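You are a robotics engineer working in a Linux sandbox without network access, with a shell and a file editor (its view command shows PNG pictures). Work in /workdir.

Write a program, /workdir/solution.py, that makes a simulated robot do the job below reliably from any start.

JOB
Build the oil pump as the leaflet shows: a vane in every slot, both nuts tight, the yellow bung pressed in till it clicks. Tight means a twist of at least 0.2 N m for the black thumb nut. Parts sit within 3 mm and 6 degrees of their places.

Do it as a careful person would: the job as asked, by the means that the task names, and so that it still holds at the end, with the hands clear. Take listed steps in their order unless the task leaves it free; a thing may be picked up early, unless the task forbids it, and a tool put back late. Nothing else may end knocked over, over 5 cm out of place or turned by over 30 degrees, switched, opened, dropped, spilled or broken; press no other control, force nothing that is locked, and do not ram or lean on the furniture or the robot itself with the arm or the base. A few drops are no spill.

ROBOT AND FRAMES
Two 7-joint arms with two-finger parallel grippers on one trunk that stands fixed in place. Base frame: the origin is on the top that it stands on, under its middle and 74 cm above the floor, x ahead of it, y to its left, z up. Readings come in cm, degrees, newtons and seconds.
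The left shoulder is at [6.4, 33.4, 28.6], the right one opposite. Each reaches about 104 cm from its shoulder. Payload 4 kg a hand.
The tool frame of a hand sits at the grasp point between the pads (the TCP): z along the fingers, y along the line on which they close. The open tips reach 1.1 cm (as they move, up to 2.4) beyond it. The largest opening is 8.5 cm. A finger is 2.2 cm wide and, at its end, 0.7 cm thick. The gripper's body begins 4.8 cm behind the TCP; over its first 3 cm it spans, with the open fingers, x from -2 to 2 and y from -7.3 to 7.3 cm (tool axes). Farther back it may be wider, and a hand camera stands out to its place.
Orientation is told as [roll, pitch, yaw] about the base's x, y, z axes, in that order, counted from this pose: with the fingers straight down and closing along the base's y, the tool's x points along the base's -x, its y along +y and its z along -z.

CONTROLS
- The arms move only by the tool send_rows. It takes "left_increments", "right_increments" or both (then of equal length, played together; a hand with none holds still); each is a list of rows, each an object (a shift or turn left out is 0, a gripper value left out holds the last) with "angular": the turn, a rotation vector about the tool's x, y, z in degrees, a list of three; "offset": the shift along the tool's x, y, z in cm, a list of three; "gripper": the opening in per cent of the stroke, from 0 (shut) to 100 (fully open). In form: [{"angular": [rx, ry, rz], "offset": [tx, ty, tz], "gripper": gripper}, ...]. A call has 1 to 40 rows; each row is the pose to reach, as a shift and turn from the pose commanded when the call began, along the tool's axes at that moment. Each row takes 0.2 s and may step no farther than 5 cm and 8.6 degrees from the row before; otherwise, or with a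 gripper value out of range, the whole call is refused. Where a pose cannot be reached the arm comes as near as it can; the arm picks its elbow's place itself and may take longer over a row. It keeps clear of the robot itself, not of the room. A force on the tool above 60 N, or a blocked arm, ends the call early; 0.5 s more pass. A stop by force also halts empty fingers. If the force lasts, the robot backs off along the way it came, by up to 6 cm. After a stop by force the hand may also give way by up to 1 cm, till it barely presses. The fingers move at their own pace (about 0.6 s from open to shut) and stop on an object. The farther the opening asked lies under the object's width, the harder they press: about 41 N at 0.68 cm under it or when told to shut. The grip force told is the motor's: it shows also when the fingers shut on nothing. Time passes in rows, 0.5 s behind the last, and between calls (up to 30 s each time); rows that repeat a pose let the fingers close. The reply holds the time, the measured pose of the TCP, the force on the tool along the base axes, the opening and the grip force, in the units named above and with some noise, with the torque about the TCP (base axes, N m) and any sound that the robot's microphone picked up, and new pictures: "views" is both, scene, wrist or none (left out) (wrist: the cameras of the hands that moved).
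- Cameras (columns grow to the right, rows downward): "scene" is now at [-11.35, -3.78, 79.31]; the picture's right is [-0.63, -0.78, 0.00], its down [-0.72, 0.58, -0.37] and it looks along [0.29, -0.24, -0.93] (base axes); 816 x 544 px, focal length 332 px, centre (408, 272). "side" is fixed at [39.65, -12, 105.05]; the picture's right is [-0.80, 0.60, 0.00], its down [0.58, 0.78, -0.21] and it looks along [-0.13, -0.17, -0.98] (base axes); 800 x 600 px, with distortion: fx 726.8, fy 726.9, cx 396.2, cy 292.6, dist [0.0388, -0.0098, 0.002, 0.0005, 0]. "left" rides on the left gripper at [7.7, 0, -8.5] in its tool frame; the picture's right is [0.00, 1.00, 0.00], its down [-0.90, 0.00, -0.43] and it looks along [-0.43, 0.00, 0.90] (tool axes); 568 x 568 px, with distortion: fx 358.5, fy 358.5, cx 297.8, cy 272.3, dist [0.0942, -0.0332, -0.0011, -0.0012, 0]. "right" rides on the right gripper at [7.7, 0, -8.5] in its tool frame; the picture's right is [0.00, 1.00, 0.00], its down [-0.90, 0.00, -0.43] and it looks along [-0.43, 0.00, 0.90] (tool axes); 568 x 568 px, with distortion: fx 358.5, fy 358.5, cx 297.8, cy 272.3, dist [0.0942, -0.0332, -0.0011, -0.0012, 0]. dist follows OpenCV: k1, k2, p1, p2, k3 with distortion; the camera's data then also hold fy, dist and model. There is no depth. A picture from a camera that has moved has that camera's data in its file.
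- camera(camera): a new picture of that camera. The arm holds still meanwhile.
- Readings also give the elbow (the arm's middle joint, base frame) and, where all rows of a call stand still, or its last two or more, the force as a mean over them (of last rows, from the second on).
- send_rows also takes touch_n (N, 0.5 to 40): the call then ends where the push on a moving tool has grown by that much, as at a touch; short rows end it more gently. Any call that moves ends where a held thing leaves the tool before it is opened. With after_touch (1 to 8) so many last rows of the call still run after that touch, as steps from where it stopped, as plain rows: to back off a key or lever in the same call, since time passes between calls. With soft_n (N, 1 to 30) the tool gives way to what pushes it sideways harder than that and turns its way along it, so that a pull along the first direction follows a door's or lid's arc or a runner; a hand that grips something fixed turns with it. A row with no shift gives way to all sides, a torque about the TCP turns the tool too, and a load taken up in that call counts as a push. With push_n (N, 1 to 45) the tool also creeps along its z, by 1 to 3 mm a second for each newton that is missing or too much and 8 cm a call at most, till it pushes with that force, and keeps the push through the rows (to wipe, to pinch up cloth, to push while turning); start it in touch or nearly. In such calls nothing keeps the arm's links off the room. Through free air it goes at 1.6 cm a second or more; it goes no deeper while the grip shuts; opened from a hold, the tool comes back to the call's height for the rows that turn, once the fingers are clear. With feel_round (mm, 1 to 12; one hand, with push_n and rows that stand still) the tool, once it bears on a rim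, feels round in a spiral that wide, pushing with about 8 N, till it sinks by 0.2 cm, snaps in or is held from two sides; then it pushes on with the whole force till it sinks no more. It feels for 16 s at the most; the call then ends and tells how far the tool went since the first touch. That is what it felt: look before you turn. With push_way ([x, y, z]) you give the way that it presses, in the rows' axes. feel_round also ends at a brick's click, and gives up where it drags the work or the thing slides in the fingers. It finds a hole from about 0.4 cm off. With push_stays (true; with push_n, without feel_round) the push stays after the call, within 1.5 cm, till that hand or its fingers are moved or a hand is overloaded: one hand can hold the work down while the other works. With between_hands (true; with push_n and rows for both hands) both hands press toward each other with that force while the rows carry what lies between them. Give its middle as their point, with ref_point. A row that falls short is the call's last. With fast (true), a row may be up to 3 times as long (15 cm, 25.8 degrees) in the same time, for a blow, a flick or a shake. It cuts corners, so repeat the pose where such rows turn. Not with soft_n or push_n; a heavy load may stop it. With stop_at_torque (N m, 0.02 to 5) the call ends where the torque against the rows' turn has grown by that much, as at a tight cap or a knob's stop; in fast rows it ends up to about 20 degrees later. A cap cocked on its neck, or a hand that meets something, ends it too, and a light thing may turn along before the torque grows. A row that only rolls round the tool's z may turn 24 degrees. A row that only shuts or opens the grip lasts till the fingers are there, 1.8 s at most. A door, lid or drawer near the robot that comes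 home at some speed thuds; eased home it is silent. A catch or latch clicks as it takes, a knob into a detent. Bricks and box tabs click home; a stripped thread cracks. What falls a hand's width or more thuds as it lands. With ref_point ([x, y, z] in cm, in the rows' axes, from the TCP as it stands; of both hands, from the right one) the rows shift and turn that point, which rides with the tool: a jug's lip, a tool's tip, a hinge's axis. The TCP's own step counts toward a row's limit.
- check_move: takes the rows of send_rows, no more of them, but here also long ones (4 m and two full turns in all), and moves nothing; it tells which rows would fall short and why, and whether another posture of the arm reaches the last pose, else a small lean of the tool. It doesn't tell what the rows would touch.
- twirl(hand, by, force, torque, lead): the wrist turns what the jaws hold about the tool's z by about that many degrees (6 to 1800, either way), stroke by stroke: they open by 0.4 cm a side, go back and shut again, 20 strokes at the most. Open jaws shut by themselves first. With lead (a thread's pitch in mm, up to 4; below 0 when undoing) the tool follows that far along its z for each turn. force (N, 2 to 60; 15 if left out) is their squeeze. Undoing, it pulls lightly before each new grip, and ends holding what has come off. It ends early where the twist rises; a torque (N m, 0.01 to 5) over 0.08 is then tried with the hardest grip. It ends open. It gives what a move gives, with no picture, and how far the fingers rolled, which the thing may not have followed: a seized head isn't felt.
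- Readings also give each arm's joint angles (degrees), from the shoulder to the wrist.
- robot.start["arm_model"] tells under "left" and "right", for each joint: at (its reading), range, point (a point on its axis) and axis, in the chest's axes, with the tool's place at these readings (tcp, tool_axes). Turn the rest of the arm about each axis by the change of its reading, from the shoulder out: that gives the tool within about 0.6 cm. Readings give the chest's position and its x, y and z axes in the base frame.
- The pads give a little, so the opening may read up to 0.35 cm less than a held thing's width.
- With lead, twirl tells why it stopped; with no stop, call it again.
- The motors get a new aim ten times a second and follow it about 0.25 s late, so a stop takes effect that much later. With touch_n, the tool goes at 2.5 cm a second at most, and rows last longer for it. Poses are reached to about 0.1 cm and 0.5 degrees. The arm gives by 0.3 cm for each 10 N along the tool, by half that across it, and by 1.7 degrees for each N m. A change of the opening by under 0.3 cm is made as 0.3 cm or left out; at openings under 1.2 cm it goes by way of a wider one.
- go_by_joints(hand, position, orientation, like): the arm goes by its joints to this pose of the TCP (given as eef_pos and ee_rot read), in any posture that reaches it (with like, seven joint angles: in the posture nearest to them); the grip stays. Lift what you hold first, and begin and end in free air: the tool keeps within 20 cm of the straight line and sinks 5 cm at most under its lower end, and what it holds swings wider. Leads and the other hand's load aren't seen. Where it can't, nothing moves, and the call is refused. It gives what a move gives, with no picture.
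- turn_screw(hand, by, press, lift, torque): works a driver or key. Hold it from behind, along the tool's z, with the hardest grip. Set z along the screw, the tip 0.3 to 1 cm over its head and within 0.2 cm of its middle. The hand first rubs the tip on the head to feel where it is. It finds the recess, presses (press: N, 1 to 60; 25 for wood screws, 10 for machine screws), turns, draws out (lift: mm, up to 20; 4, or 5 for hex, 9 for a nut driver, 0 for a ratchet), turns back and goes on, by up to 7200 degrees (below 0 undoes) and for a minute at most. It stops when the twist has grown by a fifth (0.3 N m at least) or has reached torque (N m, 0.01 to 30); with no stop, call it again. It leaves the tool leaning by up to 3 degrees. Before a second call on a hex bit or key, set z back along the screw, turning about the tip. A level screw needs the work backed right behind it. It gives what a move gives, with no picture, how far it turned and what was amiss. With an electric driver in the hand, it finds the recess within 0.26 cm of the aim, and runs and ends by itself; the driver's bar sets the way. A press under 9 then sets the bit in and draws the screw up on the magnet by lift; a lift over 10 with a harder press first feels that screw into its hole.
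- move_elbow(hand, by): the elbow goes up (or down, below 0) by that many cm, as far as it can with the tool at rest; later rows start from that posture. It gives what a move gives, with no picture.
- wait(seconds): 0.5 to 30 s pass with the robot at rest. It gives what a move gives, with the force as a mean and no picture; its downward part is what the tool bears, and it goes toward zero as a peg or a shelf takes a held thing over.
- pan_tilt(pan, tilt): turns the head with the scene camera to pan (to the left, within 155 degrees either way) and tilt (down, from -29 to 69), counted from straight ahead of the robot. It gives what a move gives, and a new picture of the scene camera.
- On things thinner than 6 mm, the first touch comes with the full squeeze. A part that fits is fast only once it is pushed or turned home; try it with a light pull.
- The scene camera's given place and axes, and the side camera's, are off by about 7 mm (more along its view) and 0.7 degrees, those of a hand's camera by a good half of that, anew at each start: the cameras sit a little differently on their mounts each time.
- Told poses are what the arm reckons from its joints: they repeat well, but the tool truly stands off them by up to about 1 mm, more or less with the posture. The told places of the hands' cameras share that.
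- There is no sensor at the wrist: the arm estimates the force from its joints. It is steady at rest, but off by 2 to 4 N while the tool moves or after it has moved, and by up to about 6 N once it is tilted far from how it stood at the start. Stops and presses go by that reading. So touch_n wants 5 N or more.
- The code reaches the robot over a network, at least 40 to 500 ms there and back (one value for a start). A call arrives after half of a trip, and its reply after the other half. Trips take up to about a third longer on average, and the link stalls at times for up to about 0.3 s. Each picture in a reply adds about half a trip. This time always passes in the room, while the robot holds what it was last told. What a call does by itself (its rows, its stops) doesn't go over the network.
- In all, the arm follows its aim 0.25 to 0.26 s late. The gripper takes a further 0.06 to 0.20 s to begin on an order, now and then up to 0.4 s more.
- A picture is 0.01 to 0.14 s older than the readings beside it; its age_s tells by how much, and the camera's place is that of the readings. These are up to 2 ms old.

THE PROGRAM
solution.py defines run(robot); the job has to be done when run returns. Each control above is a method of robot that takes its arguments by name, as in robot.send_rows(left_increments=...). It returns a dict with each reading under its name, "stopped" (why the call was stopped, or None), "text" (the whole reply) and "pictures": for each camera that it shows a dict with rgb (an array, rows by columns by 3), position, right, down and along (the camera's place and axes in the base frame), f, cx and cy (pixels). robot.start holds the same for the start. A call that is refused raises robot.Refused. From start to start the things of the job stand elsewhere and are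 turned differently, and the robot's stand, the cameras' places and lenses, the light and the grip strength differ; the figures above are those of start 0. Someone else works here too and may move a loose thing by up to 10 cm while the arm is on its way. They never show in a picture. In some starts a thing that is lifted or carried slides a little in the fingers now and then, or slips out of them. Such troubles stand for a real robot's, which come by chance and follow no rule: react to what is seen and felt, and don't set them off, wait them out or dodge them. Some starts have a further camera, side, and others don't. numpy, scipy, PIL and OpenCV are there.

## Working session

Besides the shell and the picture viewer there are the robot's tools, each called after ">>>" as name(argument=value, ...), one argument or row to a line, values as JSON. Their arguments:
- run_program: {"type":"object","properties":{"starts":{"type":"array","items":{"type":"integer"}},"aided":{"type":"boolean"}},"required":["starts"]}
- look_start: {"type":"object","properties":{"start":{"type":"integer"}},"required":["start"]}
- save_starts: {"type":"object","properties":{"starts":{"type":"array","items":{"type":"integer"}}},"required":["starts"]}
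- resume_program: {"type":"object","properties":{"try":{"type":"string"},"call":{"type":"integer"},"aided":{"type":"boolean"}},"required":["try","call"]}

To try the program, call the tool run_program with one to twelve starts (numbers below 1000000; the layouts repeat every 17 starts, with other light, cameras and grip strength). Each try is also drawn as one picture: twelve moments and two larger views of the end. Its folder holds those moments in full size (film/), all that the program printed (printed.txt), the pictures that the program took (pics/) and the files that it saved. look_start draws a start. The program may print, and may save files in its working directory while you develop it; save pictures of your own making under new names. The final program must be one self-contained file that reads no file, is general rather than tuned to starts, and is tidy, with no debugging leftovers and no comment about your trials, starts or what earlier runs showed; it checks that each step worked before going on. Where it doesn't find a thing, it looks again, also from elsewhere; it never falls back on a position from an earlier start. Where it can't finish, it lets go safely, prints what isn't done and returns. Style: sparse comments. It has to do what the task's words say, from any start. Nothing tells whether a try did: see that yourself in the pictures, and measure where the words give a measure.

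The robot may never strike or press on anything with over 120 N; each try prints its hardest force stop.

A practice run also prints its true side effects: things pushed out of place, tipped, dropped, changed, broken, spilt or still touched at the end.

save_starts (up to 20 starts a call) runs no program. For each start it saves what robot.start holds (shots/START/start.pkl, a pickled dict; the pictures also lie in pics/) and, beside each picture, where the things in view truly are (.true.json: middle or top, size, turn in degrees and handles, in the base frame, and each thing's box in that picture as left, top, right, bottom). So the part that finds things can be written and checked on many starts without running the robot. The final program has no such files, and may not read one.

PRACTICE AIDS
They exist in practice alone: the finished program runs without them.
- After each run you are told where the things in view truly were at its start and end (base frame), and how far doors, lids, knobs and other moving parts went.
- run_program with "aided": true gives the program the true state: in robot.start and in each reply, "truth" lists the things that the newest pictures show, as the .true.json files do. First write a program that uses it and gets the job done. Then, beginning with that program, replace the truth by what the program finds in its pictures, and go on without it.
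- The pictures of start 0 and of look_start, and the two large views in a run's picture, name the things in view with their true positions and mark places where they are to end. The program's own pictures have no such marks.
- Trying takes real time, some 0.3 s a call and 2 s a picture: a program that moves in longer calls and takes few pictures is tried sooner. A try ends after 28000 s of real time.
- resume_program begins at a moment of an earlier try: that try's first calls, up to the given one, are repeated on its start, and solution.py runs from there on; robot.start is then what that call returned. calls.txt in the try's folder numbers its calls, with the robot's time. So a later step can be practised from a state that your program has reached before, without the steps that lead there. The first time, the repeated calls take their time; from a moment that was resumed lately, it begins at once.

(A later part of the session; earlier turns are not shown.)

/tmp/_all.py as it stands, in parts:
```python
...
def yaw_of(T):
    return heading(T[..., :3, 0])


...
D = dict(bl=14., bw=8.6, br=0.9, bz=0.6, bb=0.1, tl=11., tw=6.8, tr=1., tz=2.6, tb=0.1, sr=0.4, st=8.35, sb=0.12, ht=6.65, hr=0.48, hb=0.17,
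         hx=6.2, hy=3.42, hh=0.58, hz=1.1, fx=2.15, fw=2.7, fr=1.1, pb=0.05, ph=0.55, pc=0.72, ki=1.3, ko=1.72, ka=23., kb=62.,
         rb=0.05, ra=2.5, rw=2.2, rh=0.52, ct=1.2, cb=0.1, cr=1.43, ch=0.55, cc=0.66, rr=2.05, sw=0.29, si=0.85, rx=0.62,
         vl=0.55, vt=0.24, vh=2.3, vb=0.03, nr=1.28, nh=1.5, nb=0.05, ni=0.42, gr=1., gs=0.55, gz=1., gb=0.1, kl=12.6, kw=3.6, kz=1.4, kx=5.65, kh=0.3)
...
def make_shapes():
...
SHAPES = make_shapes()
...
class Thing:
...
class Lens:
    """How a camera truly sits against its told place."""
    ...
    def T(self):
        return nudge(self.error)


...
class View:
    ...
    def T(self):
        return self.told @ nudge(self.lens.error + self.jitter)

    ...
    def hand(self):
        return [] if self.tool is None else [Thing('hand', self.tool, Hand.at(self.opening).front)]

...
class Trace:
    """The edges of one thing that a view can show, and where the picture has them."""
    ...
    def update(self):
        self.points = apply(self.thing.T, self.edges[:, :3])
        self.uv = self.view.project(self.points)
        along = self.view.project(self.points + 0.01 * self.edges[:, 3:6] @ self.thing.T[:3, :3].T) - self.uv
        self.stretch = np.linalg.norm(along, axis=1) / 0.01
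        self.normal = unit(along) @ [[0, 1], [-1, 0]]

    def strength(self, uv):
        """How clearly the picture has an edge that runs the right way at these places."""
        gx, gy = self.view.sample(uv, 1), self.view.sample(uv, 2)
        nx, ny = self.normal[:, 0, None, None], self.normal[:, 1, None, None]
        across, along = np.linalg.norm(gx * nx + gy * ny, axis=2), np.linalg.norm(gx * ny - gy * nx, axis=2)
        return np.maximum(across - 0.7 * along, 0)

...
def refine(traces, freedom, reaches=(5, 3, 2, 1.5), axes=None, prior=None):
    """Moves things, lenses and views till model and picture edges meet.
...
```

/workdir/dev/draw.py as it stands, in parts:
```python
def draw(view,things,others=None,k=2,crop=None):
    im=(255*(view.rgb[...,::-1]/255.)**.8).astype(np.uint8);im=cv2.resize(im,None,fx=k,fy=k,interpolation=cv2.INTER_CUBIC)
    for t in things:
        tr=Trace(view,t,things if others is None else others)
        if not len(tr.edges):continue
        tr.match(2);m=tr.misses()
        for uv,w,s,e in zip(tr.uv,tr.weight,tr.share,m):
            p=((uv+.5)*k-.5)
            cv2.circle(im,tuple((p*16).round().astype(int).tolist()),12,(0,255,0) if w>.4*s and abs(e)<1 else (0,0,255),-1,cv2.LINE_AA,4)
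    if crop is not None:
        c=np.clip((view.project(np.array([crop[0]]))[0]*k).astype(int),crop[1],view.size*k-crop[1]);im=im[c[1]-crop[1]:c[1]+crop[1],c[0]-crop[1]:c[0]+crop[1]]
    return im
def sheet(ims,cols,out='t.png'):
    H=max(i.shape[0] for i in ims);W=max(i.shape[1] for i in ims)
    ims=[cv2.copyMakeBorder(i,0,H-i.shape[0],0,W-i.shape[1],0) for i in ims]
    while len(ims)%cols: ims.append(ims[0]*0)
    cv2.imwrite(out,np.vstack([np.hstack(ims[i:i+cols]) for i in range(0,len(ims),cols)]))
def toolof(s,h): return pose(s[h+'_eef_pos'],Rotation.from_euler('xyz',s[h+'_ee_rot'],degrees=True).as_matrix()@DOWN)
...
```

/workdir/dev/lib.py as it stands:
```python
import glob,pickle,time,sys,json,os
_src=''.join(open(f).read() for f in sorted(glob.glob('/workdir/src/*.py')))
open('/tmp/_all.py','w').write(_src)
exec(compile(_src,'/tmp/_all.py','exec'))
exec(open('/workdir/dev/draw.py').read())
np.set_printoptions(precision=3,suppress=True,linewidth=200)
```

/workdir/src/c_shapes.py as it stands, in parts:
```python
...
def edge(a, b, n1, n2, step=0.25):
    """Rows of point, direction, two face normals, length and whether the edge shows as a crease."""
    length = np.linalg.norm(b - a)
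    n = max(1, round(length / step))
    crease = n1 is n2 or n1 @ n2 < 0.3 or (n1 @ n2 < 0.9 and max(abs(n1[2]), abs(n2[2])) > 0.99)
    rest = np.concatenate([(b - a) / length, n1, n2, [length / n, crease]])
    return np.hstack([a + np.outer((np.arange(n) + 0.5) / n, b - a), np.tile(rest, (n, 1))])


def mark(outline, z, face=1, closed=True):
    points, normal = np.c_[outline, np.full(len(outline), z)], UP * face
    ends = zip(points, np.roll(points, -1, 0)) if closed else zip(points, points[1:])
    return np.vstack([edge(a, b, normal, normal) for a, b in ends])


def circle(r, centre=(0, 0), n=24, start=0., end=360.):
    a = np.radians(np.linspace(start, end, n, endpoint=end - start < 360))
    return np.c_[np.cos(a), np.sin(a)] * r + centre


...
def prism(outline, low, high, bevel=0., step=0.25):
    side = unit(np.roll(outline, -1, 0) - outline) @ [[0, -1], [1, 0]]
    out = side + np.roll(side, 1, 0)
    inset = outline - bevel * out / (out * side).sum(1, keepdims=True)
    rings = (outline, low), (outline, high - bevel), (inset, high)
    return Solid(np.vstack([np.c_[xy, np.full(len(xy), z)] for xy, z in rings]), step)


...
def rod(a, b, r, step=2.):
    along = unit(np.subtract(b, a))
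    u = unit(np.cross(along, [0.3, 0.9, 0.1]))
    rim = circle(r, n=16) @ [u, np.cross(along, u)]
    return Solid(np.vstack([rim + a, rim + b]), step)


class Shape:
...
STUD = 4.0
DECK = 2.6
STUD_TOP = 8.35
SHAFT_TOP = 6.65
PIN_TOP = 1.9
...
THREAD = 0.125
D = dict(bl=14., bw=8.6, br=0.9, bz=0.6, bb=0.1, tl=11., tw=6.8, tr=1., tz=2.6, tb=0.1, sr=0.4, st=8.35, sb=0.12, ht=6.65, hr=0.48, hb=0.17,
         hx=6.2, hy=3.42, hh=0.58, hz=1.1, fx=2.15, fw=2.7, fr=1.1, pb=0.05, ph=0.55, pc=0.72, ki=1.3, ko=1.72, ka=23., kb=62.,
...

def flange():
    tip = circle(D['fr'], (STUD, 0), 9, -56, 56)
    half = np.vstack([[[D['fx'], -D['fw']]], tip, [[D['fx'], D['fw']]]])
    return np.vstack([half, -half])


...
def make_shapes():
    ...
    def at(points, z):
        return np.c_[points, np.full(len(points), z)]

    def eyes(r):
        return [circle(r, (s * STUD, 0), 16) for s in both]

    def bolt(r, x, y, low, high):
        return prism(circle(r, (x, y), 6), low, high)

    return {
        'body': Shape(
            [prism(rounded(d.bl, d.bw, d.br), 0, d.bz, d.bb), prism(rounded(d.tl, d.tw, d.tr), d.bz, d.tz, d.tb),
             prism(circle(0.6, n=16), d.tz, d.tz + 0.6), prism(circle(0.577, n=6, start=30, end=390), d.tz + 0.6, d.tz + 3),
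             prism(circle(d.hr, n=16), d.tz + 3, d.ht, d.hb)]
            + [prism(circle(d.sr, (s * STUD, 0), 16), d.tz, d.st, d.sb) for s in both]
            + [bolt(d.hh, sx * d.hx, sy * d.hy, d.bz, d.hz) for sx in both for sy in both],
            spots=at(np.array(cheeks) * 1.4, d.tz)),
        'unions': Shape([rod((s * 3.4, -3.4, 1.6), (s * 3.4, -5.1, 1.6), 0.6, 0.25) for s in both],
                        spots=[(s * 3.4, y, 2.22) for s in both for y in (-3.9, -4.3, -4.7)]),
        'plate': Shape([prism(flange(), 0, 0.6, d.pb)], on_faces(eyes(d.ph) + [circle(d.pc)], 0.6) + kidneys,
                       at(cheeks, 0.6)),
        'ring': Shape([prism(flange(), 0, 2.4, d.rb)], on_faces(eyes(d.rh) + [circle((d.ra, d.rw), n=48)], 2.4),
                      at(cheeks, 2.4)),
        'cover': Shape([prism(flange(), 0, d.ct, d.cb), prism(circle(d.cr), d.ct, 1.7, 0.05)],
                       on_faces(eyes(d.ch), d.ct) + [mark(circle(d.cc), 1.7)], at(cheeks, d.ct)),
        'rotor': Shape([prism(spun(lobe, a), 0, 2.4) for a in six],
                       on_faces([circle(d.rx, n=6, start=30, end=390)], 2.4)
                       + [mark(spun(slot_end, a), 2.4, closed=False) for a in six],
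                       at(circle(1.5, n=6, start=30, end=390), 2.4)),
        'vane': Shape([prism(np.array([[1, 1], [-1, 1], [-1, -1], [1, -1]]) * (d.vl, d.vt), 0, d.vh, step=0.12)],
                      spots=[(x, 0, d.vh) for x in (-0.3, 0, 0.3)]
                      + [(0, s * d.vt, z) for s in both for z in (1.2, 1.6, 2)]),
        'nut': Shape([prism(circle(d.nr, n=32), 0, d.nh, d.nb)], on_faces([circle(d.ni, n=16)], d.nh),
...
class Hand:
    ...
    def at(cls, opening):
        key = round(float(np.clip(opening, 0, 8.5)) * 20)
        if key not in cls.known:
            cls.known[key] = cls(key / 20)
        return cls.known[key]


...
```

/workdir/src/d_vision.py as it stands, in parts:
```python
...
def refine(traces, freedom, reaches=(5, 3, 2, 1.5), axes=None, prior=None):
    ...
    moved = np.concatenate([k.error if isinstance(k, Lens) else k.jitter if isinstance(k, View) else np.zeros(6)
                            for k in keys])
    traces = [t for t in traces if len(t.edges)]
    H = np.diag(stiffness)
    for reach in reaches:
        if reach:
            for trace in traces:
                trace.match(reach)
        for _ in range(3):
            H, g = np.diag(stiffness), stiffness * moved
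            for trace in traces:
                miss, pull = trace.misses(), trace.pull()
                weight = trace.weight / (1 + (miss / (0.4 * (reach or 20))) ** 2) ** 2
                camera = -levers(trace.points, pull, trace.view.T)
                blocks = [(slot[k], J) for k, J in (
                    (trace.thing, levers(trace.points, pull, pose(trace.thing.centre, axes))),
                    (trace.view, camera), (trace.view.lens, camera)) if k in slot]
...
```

View /workdir/t.png

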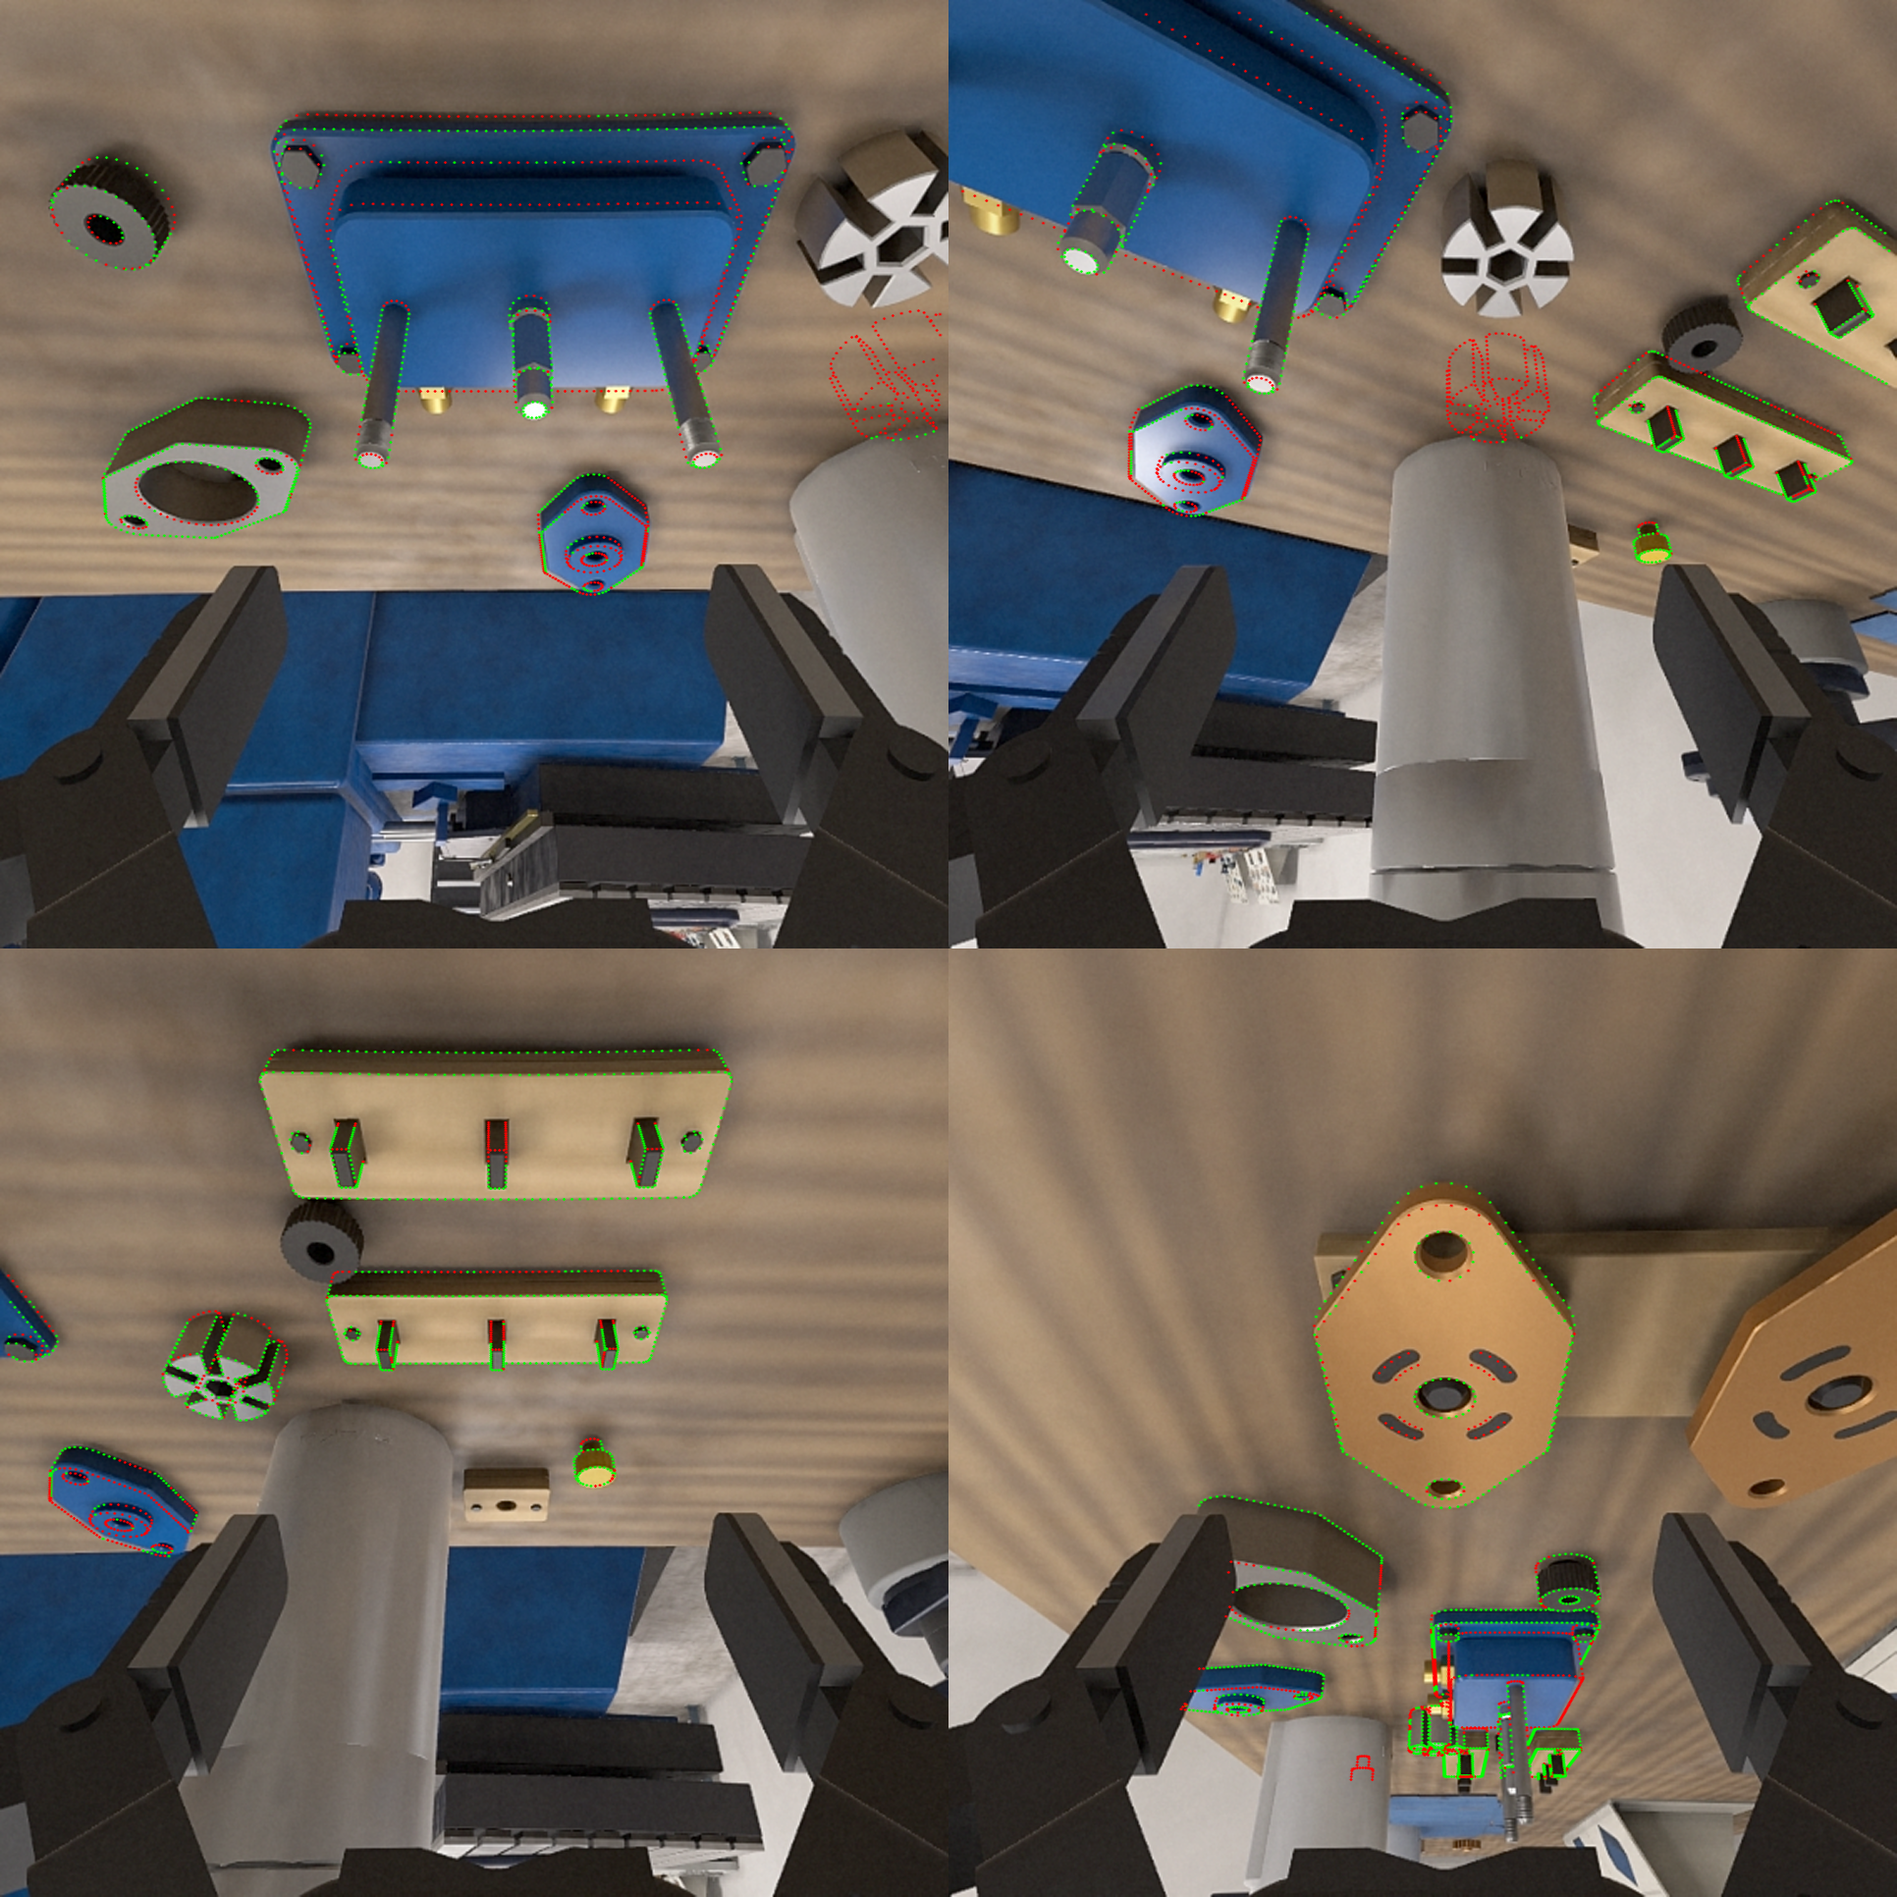

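```bash
cd /workdir && sed -i 's/view.size\*k-crop\[1\]);im=/view.size*k-crop[1]).astype(int);im=/' dev/draw.py && cat > dev/t5.py <<'EOF'
exec(open('/workdir/dev/lib.py').read())
S=pickle.load(open('runs/003_start2/shots.pkl','rb'))
th0,le,jit=pickle.load(open('dev/fit3.pkl','rb'))
lens=Lens();lens.error=le
V=[View(s['pictures']['left'],lens,toolof(s,'left'),s['left_opening']) for s in S]
for v,j in zip(V,jit):v.jitter=j
th=[Thing(k,T) for k,T in th0]
sel={'body':[2,3,4,5,6,8,16,7],'plate':[16,17],'ring':[14,15,20,2,3,4],'cover':[21,20,5,4,7,9],'nut':[18,19,15,2],'rotor':[7,8,9,10],'vane':[10,11],'rack':[9,10,11,12],'bung':[9,10,11]}
par={'body':'tw tl tr tz tb st sb ht hr hb sr bl bw bz bb br hx hy hh hz','plate':'fx fw fr pb ph pc ki ko ka kb','ring':'ra rw rh rb','cover':'ct cb cr ch cc','nut':'nr nh nb ni','rotor':'rr sw si rx','vane':'vl vt vh','rack':'kl kw kz kx kh','bung':'gr gs gz gb'}
D.update(tw=6.1,st=8.25)
for t in th:
    if t.kind in('body','ring','cover','nut','rack','bung','rotor'):t.T[2,3]=-.1
def setshapes():
    sh=make_shapes()
    for t in th:t.shape=sh[t.kind]
def traces(k): return [Trace(V[i],t,th+V[i].hand()) for t in th if t.kind==k for i in sel[k]]
def score(k):
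    a=b=0
    for tr in traces(k):
        if len(tr.edges):
            s=tr.strength(tr.uv[:,None])[:,0];a+=tr.share@(s/(s+8));b+=tr.share.sum()
    return a/b
t0=time.time()
for it in range(2):
    setshapes()
    tr=[x for k in sel for x in traces(k)]
    fr={t:(1,1,.01 if t.kind!='plate' and t.kind!='vane' else .3,.05,.05,10) for t in th};fr[lens]=(.5,)*6;fr.update({v:(.03,)*6 for v in V})
    refine(tr,fr,(3,2,1.5));print(lens.error,time.time()-t0)
    for k in par:
        for p in par[k].split():
            v0=D[p];st=3 if p in('ka','kb') else (.07 if p in('tw','tl','tr','br','bl','bw','ct','cr','kl','kw') else .035)
            if it: st/=2
            c=[v0+st*i for i in(-2,-1,0,1,2) if v0+st*i>0.005];sc=[]
            for v in c:
                D[p]=v;setshapes();sc.append(score(k))
            D[p]=round(c[int(np.argmax(sc))],3)
        print(k,round(max(sc),3),{p:D[p] for p in par[k].split()},flush=True)
setshapes()
for t in th[:9]:print(t.kind,t.T[:3,3],yaw_of(t.T))
pickle.dump((D,[(t.kind,t.T) for t in th],lens.error,[v.jitter for v in V]),open('dev/fit5.pkl','wb'))
EOF
time python3 dev/t5.py
```

```text
[ 0.015 -0.083 -0.212  0.107  0.08   0.065] 0.6325881481170654
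body 0.605 {'tw': 6.24, 'tl': 10.86, 'tr': 0.93, 'tz': 2.67, 'tb': 0.03, 'st': 8.32, 'sb': 0.085, 'ht': 6.72, 'hr': 0.48, 'hb': 0.17, 'sr': 0.4, 'bl': 14.14, 'bw': 8.6, 'bz': 0.6, 'bb': 0.065, 'br': 0.97, 'hx': 6.2, 'hy': 3.42, 'hh': 0.545, 'hz': 1.135}
plate 0.697 {'fx': 2.115, 'fw': 2.7, 'fr': 1.1, 'pb': 0.015, 'ph': 0.515, 'pc': 0.72, 'ki': 1.37, 'ko': 1.79, 'ka': 26.0, 'kb': 62.0}
ring 0.673 {'ra': 2.43, 'rw': 2.13, 'rh': 0.52, 'rb': 0.015}
cover 0.602 {'ct': 1.2, 'cb': 0.065, 'cr': 1.36, 'ch': 0.48, 'cc': 0.59}
nut 0.606 {'nr': 1.315, 'nh': 1.5, 'nb': 0.05, 'ni': 0.42}
rotor 0.619 {'rr': 2.05, 'sw': 0.29, 'si': 0.85, 'rx': 0.585}
vane 0.645 {'vl': 0.55, 'vt': 0.24, 'vh': 2.3}
rack 0.753 {'kl': 12.6, 'kw': 3.6, 'kz': 1.4, 'kx': 5.615, 'kh': 0.3}
bung 0.771 {'gr': 1.035, 'gs': 0.48, 'gz': 0.965, 'gb': 0.03}
[ 0.032 -0.082 -0.243  0.078  0.094  0.115] 25.07846474647522
body 0.627 {'tw': 6.275, 'tl': 10.825, 'tr': 0.93, 'tz': 2.652, 'tb': 0.03, 'st': 8.338, 'sb': 0.085, 'ht': 6.737, 'hr': 0.462, 'hb': 0.153, 'sr': 0.383, 'bl': 14.105, 'bw': 8.565, 'bz': 0.635, 'bb': 0.065, 'br': 0.9, 'hx': 6.218, 'hy': 3.402, 'hh': 0.528, 'hz': 1.153}
plate 0.718 {'fx': 2.133, 'fw': 2.7, 'fr': 1.1, 'pb': 0.015, 'ph': 0.532, 'pc': 0.737, 'ki': 1.388, 'ko': 1.825, 'ka': 26.0, 'kb': 62.0}
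ring 0.692 {'ra': 2.448, 'rw': 2.112, 'rh': 0.485, 'rb': 0.015}
cover 0.621 {'ct': 1.2, 'cb': 0.048, 'cr': 1.36, 'ch': 0.445, 'cc': 0.555}
nut 0.623 {'nr': 1.315, 'nh': 1.5, 'nb': 0.015, 'ni': 0.438}
rotor 0.623 {'rr': 2.032, 'sw': 0.255, 'si': 0.85, 'rx': 0.585}
vane 0.646 {'vl': 0.55, 'vt': 0.24, 'vh': 2.3}
rack 0.756 {'kl': 12.635, 'kw': 3.6, 'kz': 1.4, 'kx': 5.633, 'kh': 0.282}
bung 0.786 {'gr': 1.0, 'gs': 0.48, 'gz': 0.948, 'gb': 0.012}
body [18.578 50.955 -0.061] 89.90899954379594
plate [15.108 77.452  1.789] 89.88200213661455
ring [ 8.898 64.502 -0.104] 119.32580499182478
cover [ 2.246 46.824 -0.104] 7.469356565190706
nut [20.362 62.848 -0.097] -4.240658944999147
rack [24.034 25.972 -0.096] 89.87794762137472
rack [16.518 25.986 -0.112] 89.94720555712588
bung [ 6.863 20.979 -0.101] 2.506193324909895
rotor [14.266 37.168 -0.122] 171.58495770961989
real	0m49.974s
user	0m50.114s
sys	0m0.248s
```

```bash
cd /workdir && cat > dev/t4.py <<'EOF'
exec(open('/workdir/dev/lib.py').read())
S=pickle.load(open('runs/003_start2/shots.pkl','rb'))
D2,th0,le,jit=pickle.load(open('dev/fit5.pkl','rb'))
D.update(D2);SHAPES.update(make_shapes())
lens=Lens();lens.error=le
V=[View(s['pictures']['left'],lens,toolof(s,'left'),s['left_opening']) for s in S]
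for v,j in zip(V,jit):v.jitter=j
th=[Thing(k,T) for k,T in th0]
ims=[]
for k,i,r,z in (('body',4,300,1.8),('body',5,300,1.8),('body',2,300,2),('cover',21,300,2.6),('plate',17,300,1.8),('ring',15,300,2.4)):
    t=[t for t in th if t.kind==k][0]
    ims.append(draw(V[i],[t],th+V[i].hand(),k=z,crop=(t.centre,r)))
sheet(ims,3)
EOF
python3 dev/t4.py
```

```text
(no output)
```

View /workdir/t.png

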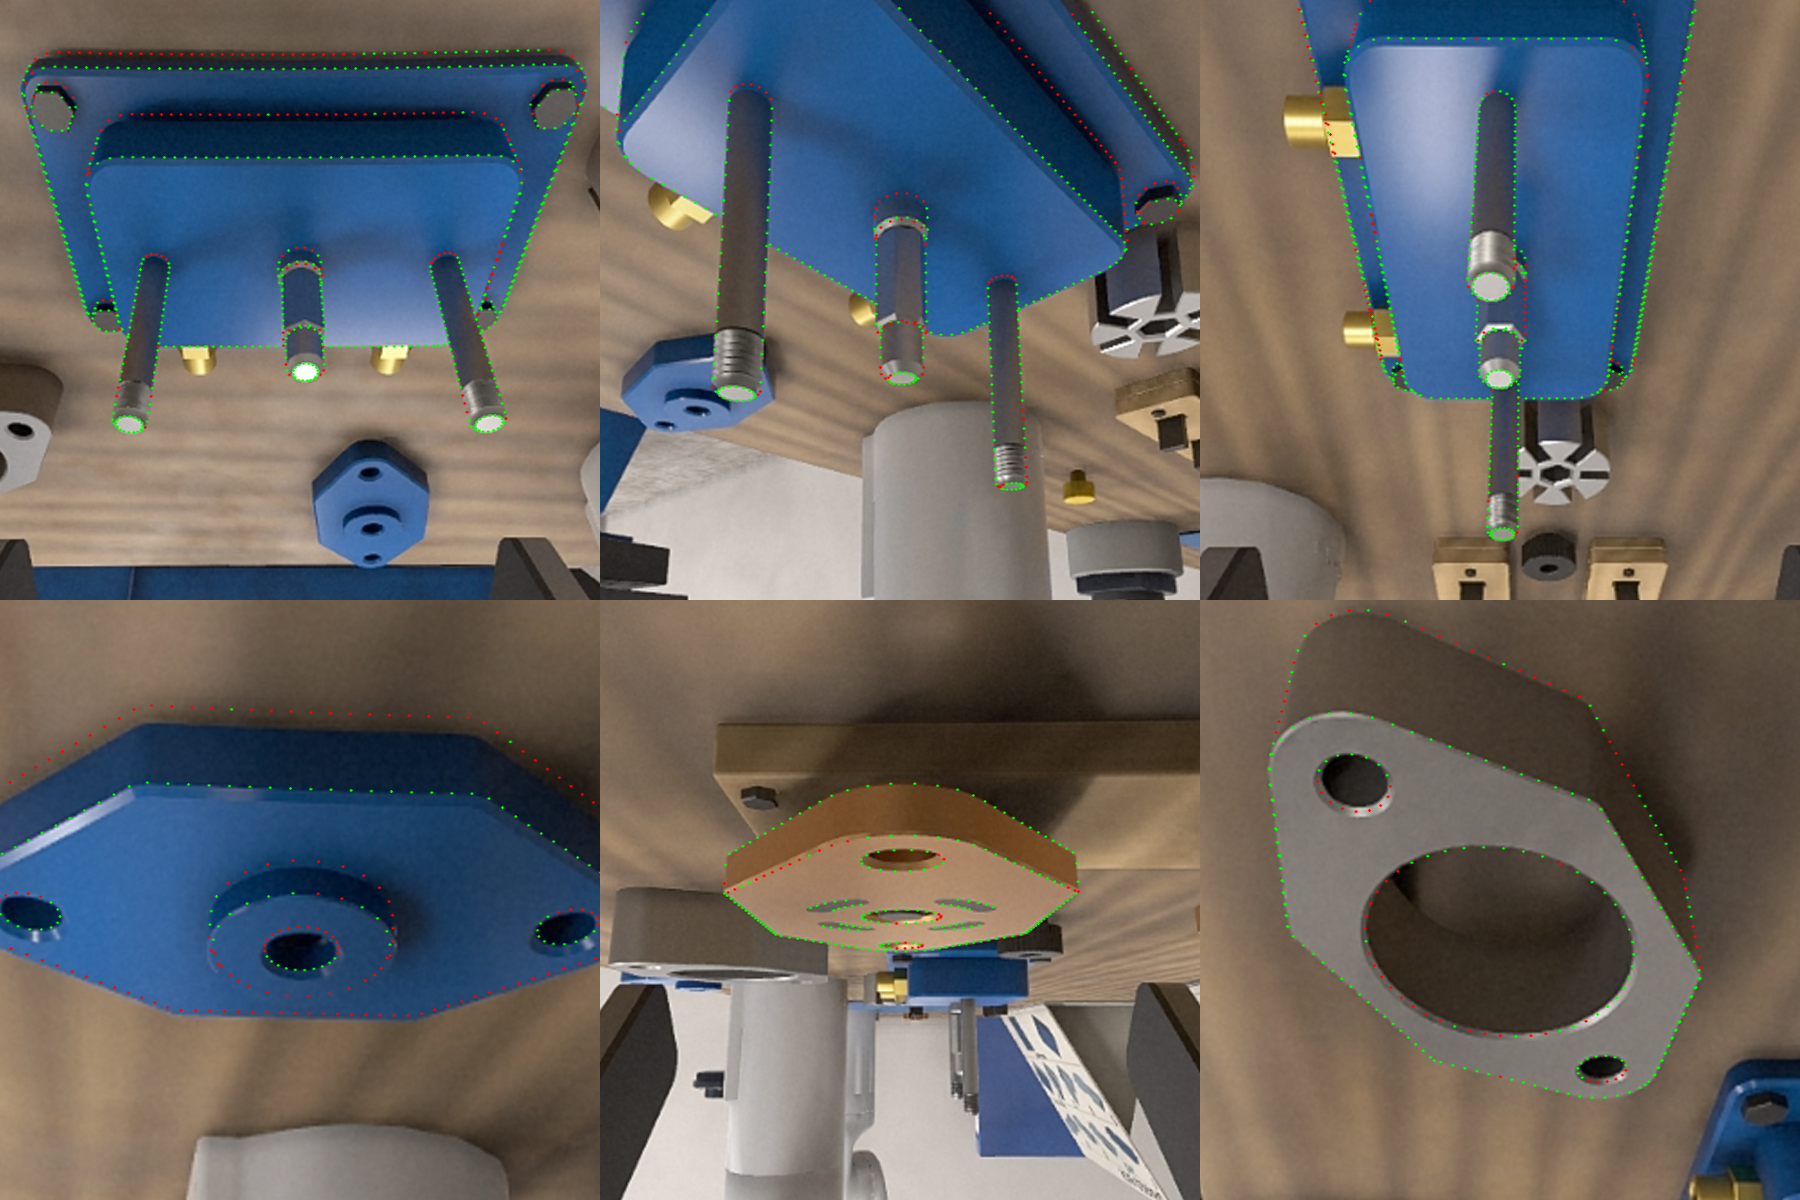

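```bash
cd /workdir && python3 - <<'EOF'
import re,pickle
s=open('src/c_shapes.py').read()
s=s.replace("crease = n1 is n2 or n1 @ n2 < 0.3 or (n1 @ n2 < 0.9 and max(abs(n1[2]), abs(n2[2])) > 0.99)","crease = n1 is n2 or n1 @ n2 < 0.3 or (n1 @ n2 < 0.8 and min(abs(n1[2]), abs(n2[2])) < 0.1 < n1[2] + n2[2])")
s=s.replace("rings = (outline, low), (outline, high - bevel), (inset, high)","rings = (inset, low), (outline, low + bevel), (outline, high - bevel), (inset, high)")
s=s.replace("prism(circle(d.hr, n=16), d.tz + 3, d.ht, d.hb)]","prism(circle(d.hr, n=16), d.tz + 2.7, d.ht, d.hb)]")
s=s.replace("[prism(circle(d.sr, (s * STUD, 0), 16), d.tz, d.st, d.sb) for s in both]","[prism(circle(d.sr, (s * STUD, 0), 16), d.tz - 0.3, d.st, d.sb) for s in both]")
s=s.replace("            spots=at(np.array(cheeks) * 1.4, d.tz)),","            [mark(o, d.st) for o in eyes(d.sr - d.sb)] + [mark(circle(d.hr - d.hb, n=16), d.ht)],\n            at(np.array(cheeks) * 1.4, d.tz)),")
s=s.replace("prism(circle(d.cr), d.ct, 1.7, 0.05)","prism(circle(d.cr), d.ct - 0.3, d.cz, 0.05)").replace("[mark(circle(d.cc), 1.7)]","[mark(circle(d.cc), d.cz)]")
s=s.replace("prism(circle(0.6, n=16), d.tz, d.tz + 0.6)","prism(circle(d.hc, n=16), d.tz, d.tz + 0.6)")
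open('src/c_shapes.py','w').write(s.replace("D = dict(","D = dict(cz=1.7, hc=0.55, "))
t=open('dev/t5.py').read()
t=t.replace("th0,le,jit=pickle.load(open('dev/fit3.pkl','rb'))","D2,th0,le,jit=pickle.load(open('dev/fit5.pkl','rb'));D.update(D2)")
t=t.replace("D.update(tw=6.1,st=8.25)","D.update(tw=6.3,tl=10.9,tz=2.7,tb=.13,bb=.1,bz=.65,cb=.12,cr=1.4,ch=.48,cc=.58,pb=.04,rb=.06,nb=.05,sr=.39,sb=.09)\nth[3].T[:2,3]=2.22,46.95")
t=t.replace("'ct cb cr ch cc'","'ct cb cr ch cc cz'").replace("hr hb","hr hc hb").replace("fit5.pkl','wb'","fit6.pkl','wb'").replace("range(2)","range(3)")
open('dev/t5.py','w').write(t)
EOF
python3 dev/t5.py | tail -19; sed -i 's/fit5/fit6/' dev/t4.py; python3 dev/t4.py
```

```text
[ 0.024 -0.079 -0.28   0.097  0.133  0.111] 75.39630651473999
body 0.646 {'tw': 6.195, 'tl': 10.795, 'tr': 0.825, 'tz': 2.735, 'tb': 0.113, 'st': 8.32, 'sb': 0.09, 'ht': 6.684, 'hr': 0.462, 'hc': 0.637, 'hb': 0.153, 'sr': 0.39, 'bl': 14.035, 'bw': 8.425, 'bz': 0.737, 'bb': 0.1, 'br': 0.725, 'hx': 6.2, 'hy': 3.402, 'hh': 0.545, 'hz': 1.119}
plate 0.727 {'fx': 2.15, 'fw': 2.683, 'fr': 1.1, 'pb': 0.022, 'ph': 0.532, 'pc': 0.737, 'ki': 1.388, 'ko': 1.825, 'ka': 26.0, 'kb': 62.0}
ring 0.695 {'ra': 2.448, 'rw': 2.111, 'rh': 0.45, 'rb': 0.007}
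cover 0.667 {'ct': 1.305, 'cb': 0.156, 'cr': 1.295, 'ch': 0.55, 'cc': 0.51, 'cz': 1.665}
nut 0.628 {'nr': 1.28, 'nh': 1.535, 'nb': 0.015, 'ni': 0.438}
rotor 0.622 {'rr': 2.014, 'sw': 0.273, 'si': 0.832, 'rx': 0.585}
vane 0.646 {'vl': 0.55, 'vt': 0.24, 'vh': 2.3}
rack 0.756 {'kl': 12.635, 'kw': 3.6, 'kz': 1.4, 'kx': 5.651, 'kh': 0.282}
bung 0.782 {'gr': 1.0, 'gs': 0.48, 'gz': 0.948, 'gb': 0.012}
body [18.577 50.968 -0.038] 89.95312381811557
plate [15.102 77.51   1.835] 89.99980475388999
ring [ 8.903 64.522 -0.102] 119.43496817870901
cover [ 2.251 46.805 -0.122] 7.520069788993846
nut [20.36  62.879 -0.095] 3.919326953478058
rack [24.055 25.965 -0.101] 89.92577278640803
rack [16.523 25.974 -0.117] 89.96386080674849
bung [ 6.868 20.961 -0.101] 6.516983661847991
rotor [14.294 37.169 -0.121] 171.5401645874277
```

View /workdir/t.png

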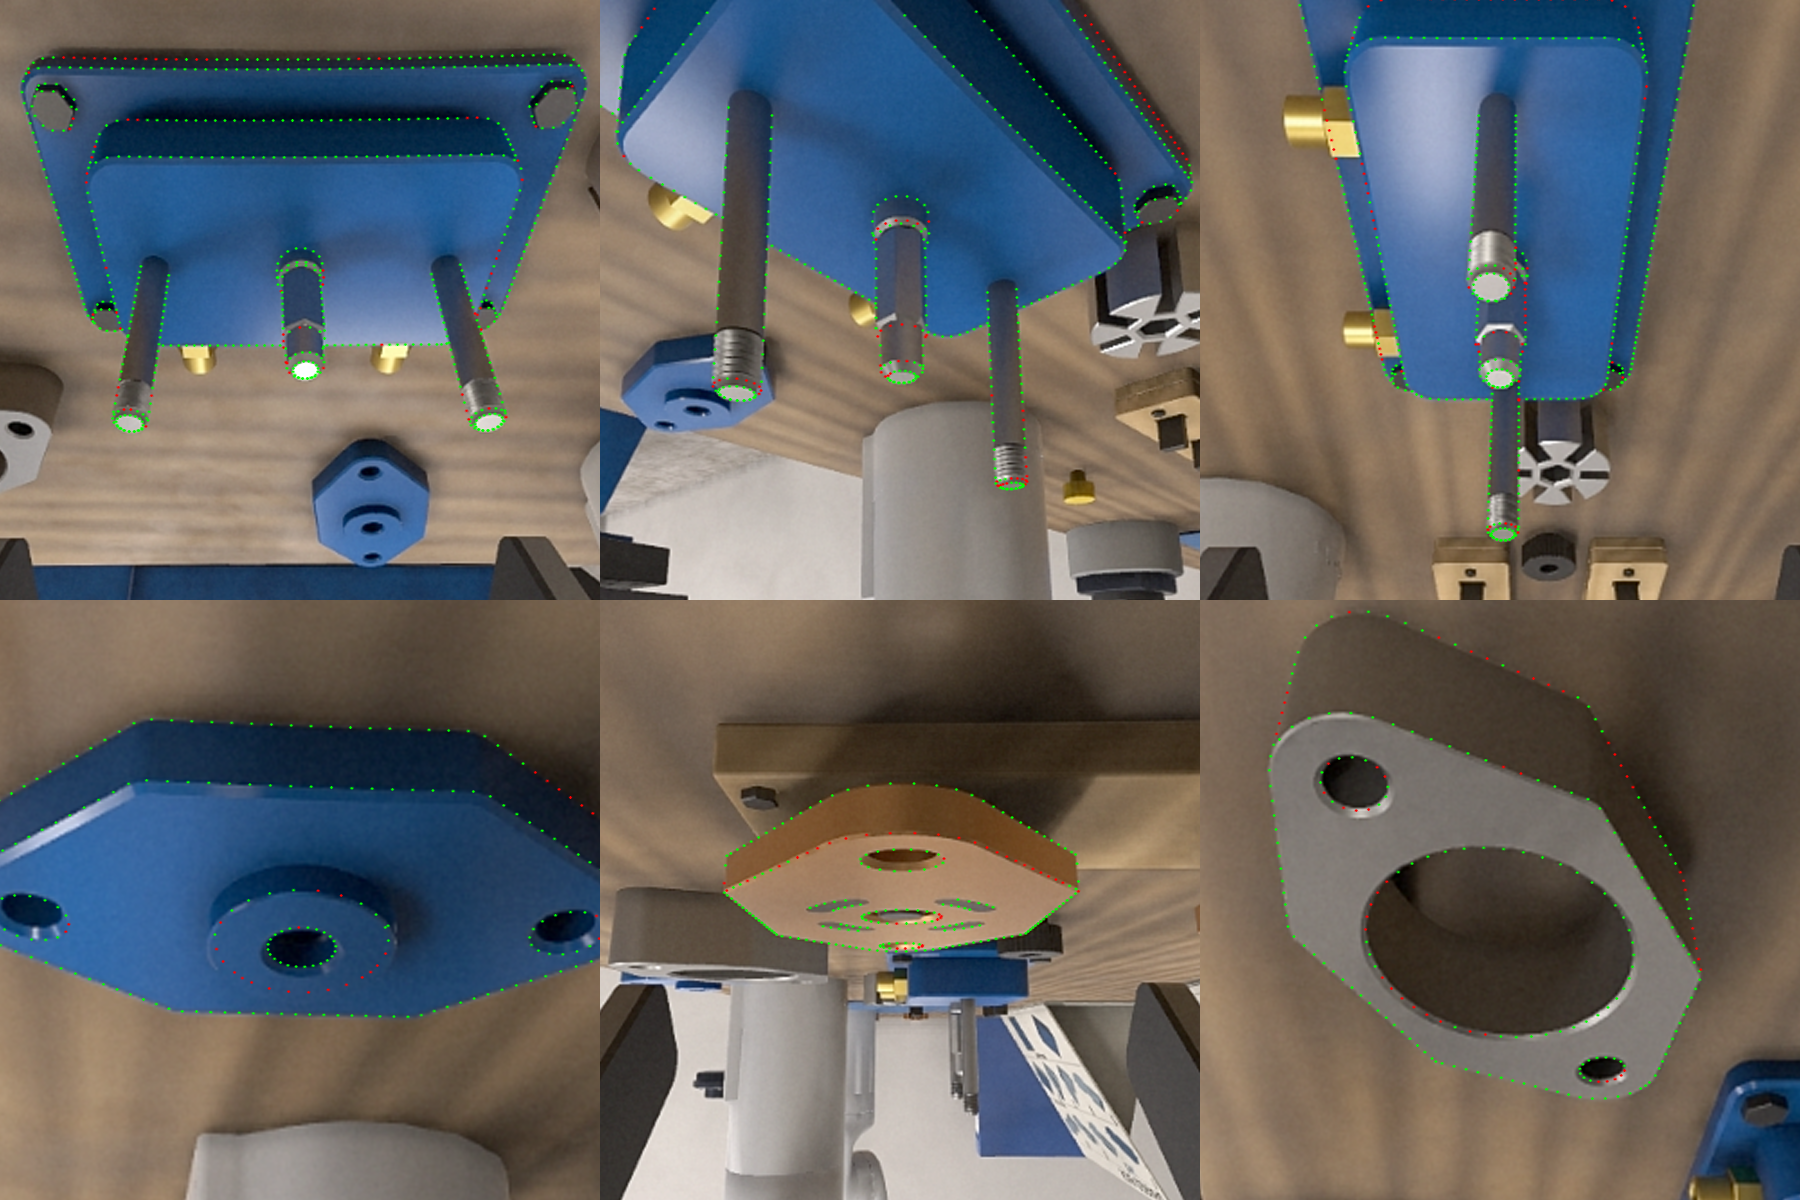

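```bash
cd /workdir && python3 - <<'EOF'
import re,pickle
D=pickle.load(open('dev/fit6.pkl','rb'))[0]
D.update(bz=.8,tz=2.8,st=8.38,ht=6.75,hz=1.18,bl=14.,bw=8.4,br=.7,tl=10.8,tw=6.2,tr=.8,tb=.12,bb=.1,hc=.63,hb=.15,hr=.46,hy=3.4,hh=.55,fx=2.15,fw=2.7,pb=0.,rb=0.,ph=.53,pc=.73,ki=1.39,ko=1.82,ra=2.45,rw=2.11,rh=.47,ct=1.3,cb=.15,cr=1.3,ch=.52,cc=.54,cz=1.68,nr=1.29,nh=1.52,nb=0.,ni=.44,rr=2.02,sw=.275,si=.83,gs=.48,gz=.96,gb=0.,kl=12.62,kx=5.65,kh=.28)
s=open('src/c_shapes.py').read()
a=s.index('D = dict(');b=s.index('def flange')
s=s[:a]+'D = dict('+', '.join(f'{k}={v:g}' for k,v in D.items())+')\n\n\n'+s[b:]
s=s.replace('DECK = 2.6','DECK = 2.8').replace('STUD_TOP = 8.35','STUD_TOP = 8.38').replace('SHAFT_TOP = 6.65','SHAFT_TOP = 6.75')
s=s.replace("rod((s * 3.4, -3.4, 1.6), (s * 3.4, -5.1, 1.6), 0.6, 0.25)","rod((s * 3.4, -3.1, 1.75), (s * 3.4, -5.1, 1.75), 0.6, 0.25)").replace("y, 2.22)","y, 2.37)")
open('src/c_shapes.py','w').write(s)
EOF
cat > dev/t4.py <<'EOF'
exec(open('/workdir/dev/lib.py').read())
st=pickle.load(open('shots/0/start.pkl','rb'))
print(st['arm_model']['left']['range'],st['arm_model']['right']['range'])
for k in range(17):
    st=pickle.load(open(f'shots/{k}/start.pkl','rb'))
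    print(k,st['left_eef_pos'],st['left_joint angles'],st['right_eef_pos'],st['right_joint angles'],[ (c,np.round(p['position']).astype(int).tolist()) for c,p in st['pictures'].items() if c in('scene','side')])
EOF
python3 dev/t4.py; ls runs/004_start0 runs/004_start0/film | head -30
```

```text
[[-175.0, 175.0], [-126.0, 126.0], [-175.0, 175.0], [2.0, 145.0], [-175.0, 175.0], [-117.0, 117.0], [-175.0, 175.0]] [[-175.0, 175.0], [-126.0, 126.0], [-175.0, 175.0], [2.0, 145.0], [-175.0, 175.0], [-117.0, 117.0], [-175.0, 175.0]]
0 [45.83, -2.88, 38.14] [43.4, 32.4, 3.4, 48.4, -1.9, 99.3, 139.3] [39.0, -49.07, 29.45] [7.1, 10.2, 40.0, 99.7, -7.1, 72.6, -145.4] [('scene', [-11, -4, 79]), ('side', [40, -12, 105])]
1 [45.57, -6.02, 38.15] [46.0, 36.1, 4.2, 41.9, -2.5, 102.1, 136.9] [16.99, -66.18, 33.4] [-45.4, 5.5, 29.6, 96.3, -2.7, 79.0, -104.6] [('scene', [59, -98, 81]), ('side', [51, -41, 106])]
2 [6.22, 67.68, 36.48] [-81.9, 4.4, 8.8, 91.3, -0.7, 84.4, -89.3] [37.55, 2.44, 35.6] [48.0, 22.3, -0.3, 69.4, 0.1, 88.2, 131.7] [('scene', [-21, 117, 68]), ('side', [26, 55, 112])]
3 [42.52, 46.05, 36.87] [11.4, 11.1, 39.5, 84.9, -7.1, 86.5, -152.0] [37.5, 3.06, 28.77] [48.8, 24.2, 0.1, 79.0, -0.1, 76.7, 131.3] [('scene', [-17, 118, 67]), ('side', [29, 62, 109])]
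4 [45.71, -4.65, 38.11] [44.6, 34.5, 3.1, 44.8, -1.9, 100.8, 137.7] [38.32, -44.85, 32.28] [49.2, 18.6, 91.5, 99.8, -18.8, 81.1, -134.4] [('scene', [-23, -15, 92]), ('side', [72, 34, 37])]
5 [45.96, -0.28, 37.74] [36.5, 30.0, -6.5, 53.6, 3.3, 96.6, 138.2] [46.55, -51.05, 32.52] [3.9, 20.9, 41.4, 81.8, -13.7, 82.5, -142.7] [('scene', [69, -100, 72]), ('side', [81, 30, 45])]
6 [6.52, 79.99, 27.99] [-94.1, 23.6, -6.8, 81.7, 2.8, 74.8, -92.9] [37.53, 2.96, 34.61] [49.7, 22.9, 1.7, 70.3, -0.6, 86.7, 131.9] [('scene', [75, 20, 86]), ('side', [-8, -17, 86])]
7 [54.07, -5.25, 29.43] [39.6, 45.6, 3.7, 40.0, -2.6, 94.4, 142.8] [43.21, -45.45, 28.07] [26.1, 18.8, 60.3, 97.8, -17.1, 73.4, -142.1] [('scene', [51, -94, 89]), ('side', [2, -25, 142])]
8 [54.37, -0.07, 31.76] [30.1, 40.9, -10.8, 45.7, 7.1, 93.9, 142.1] [47.92, -51.15, 33.78] [7.5, 23.9, 48.9, 77.5, -17.8, 86.4, -140.0] [('scene', [10, 47, 113]), ('side', [73, 42, 33])]
9 [38.56, 49.44, 31.74] [1.0, 8.4, 32.9, 96.7, -4.7, 76.3, -147.3] [37.09, 5.89, 25.16] [52.8, 28.2, 2.5, 79.5, -1.3, 72.4, 129.9] [('scene', [15, 73, 104]), ('side', [-15, 126, 41])]
10 [16.79, 66.24, 32.56] [-57.9, 5.6, 16.0, 97.4, -1.6, 77.3, -105.9] [37.47, 3.05, 29.25] [48.7, 24.1, -0.1, 78.4, 0.0, 77.5, 131.2] [('scene', [6, -17, 91]), ('side', [71, 38, 91])]
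11 [42.06, 46.5, 35.64] [19.1, 12.1, 50.4, 87.6, -9.3, 84.7, -148.4] [37.28, 5.44, 25.21] [49.7, 27.8, -1.6, 80.1, 0.8, 72.0, 128.6] [('scene', [-30, 89, 84]), ('side', [34, 72, 103])]
12 [45.3, -8.25, 31.75] [41.9, 37.8, -10.2, 51.2, 6.2, 91.3, 130.1] [40.79, -47.62, 35.48] [18.1, 10.8, 50.8, 89.2, -8.4, 84.0, -146.9] [('scene', [27, -64, 105]), ('side', [73, -116, 34])]
13 [6.2, 67.6, 36.03] [-86.1, 4.5, 4.2, 92.0, -0.3, 83.5, -89.7] [37.52, 2.57, 36.16] [49.5, 22.4, 1.9, 68.2, -0.7, 89.3, 132.2] [('scene', [87, 51, 77]), ('side', [-5, -28, 77])]
14 [45.94, -2.11, 38.19] [42.2, 31.6, 2.2, 49.7, -1.2, 98.7, 139.5] [40.82, -46.18, 33.91] [22.7, 10.7, 53.3, 92.5, -8.6, 81.1, -148.5] [('scene', [-14, -5, 79]), ('side', [33, -13, 140])]
15 [45.52, -6.7, 37.83] [48.5, 36.8, 9.3, 41.4, -5.7, 102.1, 137.8] [41.55, -53.22, 27.46] [-2.7, 17.0, 36.0, 95.4, -10.5, 71.0, -138.9] [('scene', [57, -97, 82]), ('side', [9, -29, 143])]
16 [45.8, -3.98, 38.17] [37.2, 34.6, -13.7, 45.6, 7.9, 100.5, 132.9] [37.39, -39.35, 33.24] [103.7, -41.2, 67.0, 101.6, 37.6, 95.9, 141.4] [('scene', [-11, -5, 80]), ('side', [26, -4, 101])]
runs/004_start0:
calls.txt
film
film.png
pics
printed.txt
shots.pkl
solution.py

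runs/004_start0/film:
00_0s.png
01_18s.png
02_23s.png
03_34s.png
04_52s.png
05_69s.png
06_83s.png
07_90s.png
08_101s.png
09_114s.png
10_120s.png
11_128s.png
```

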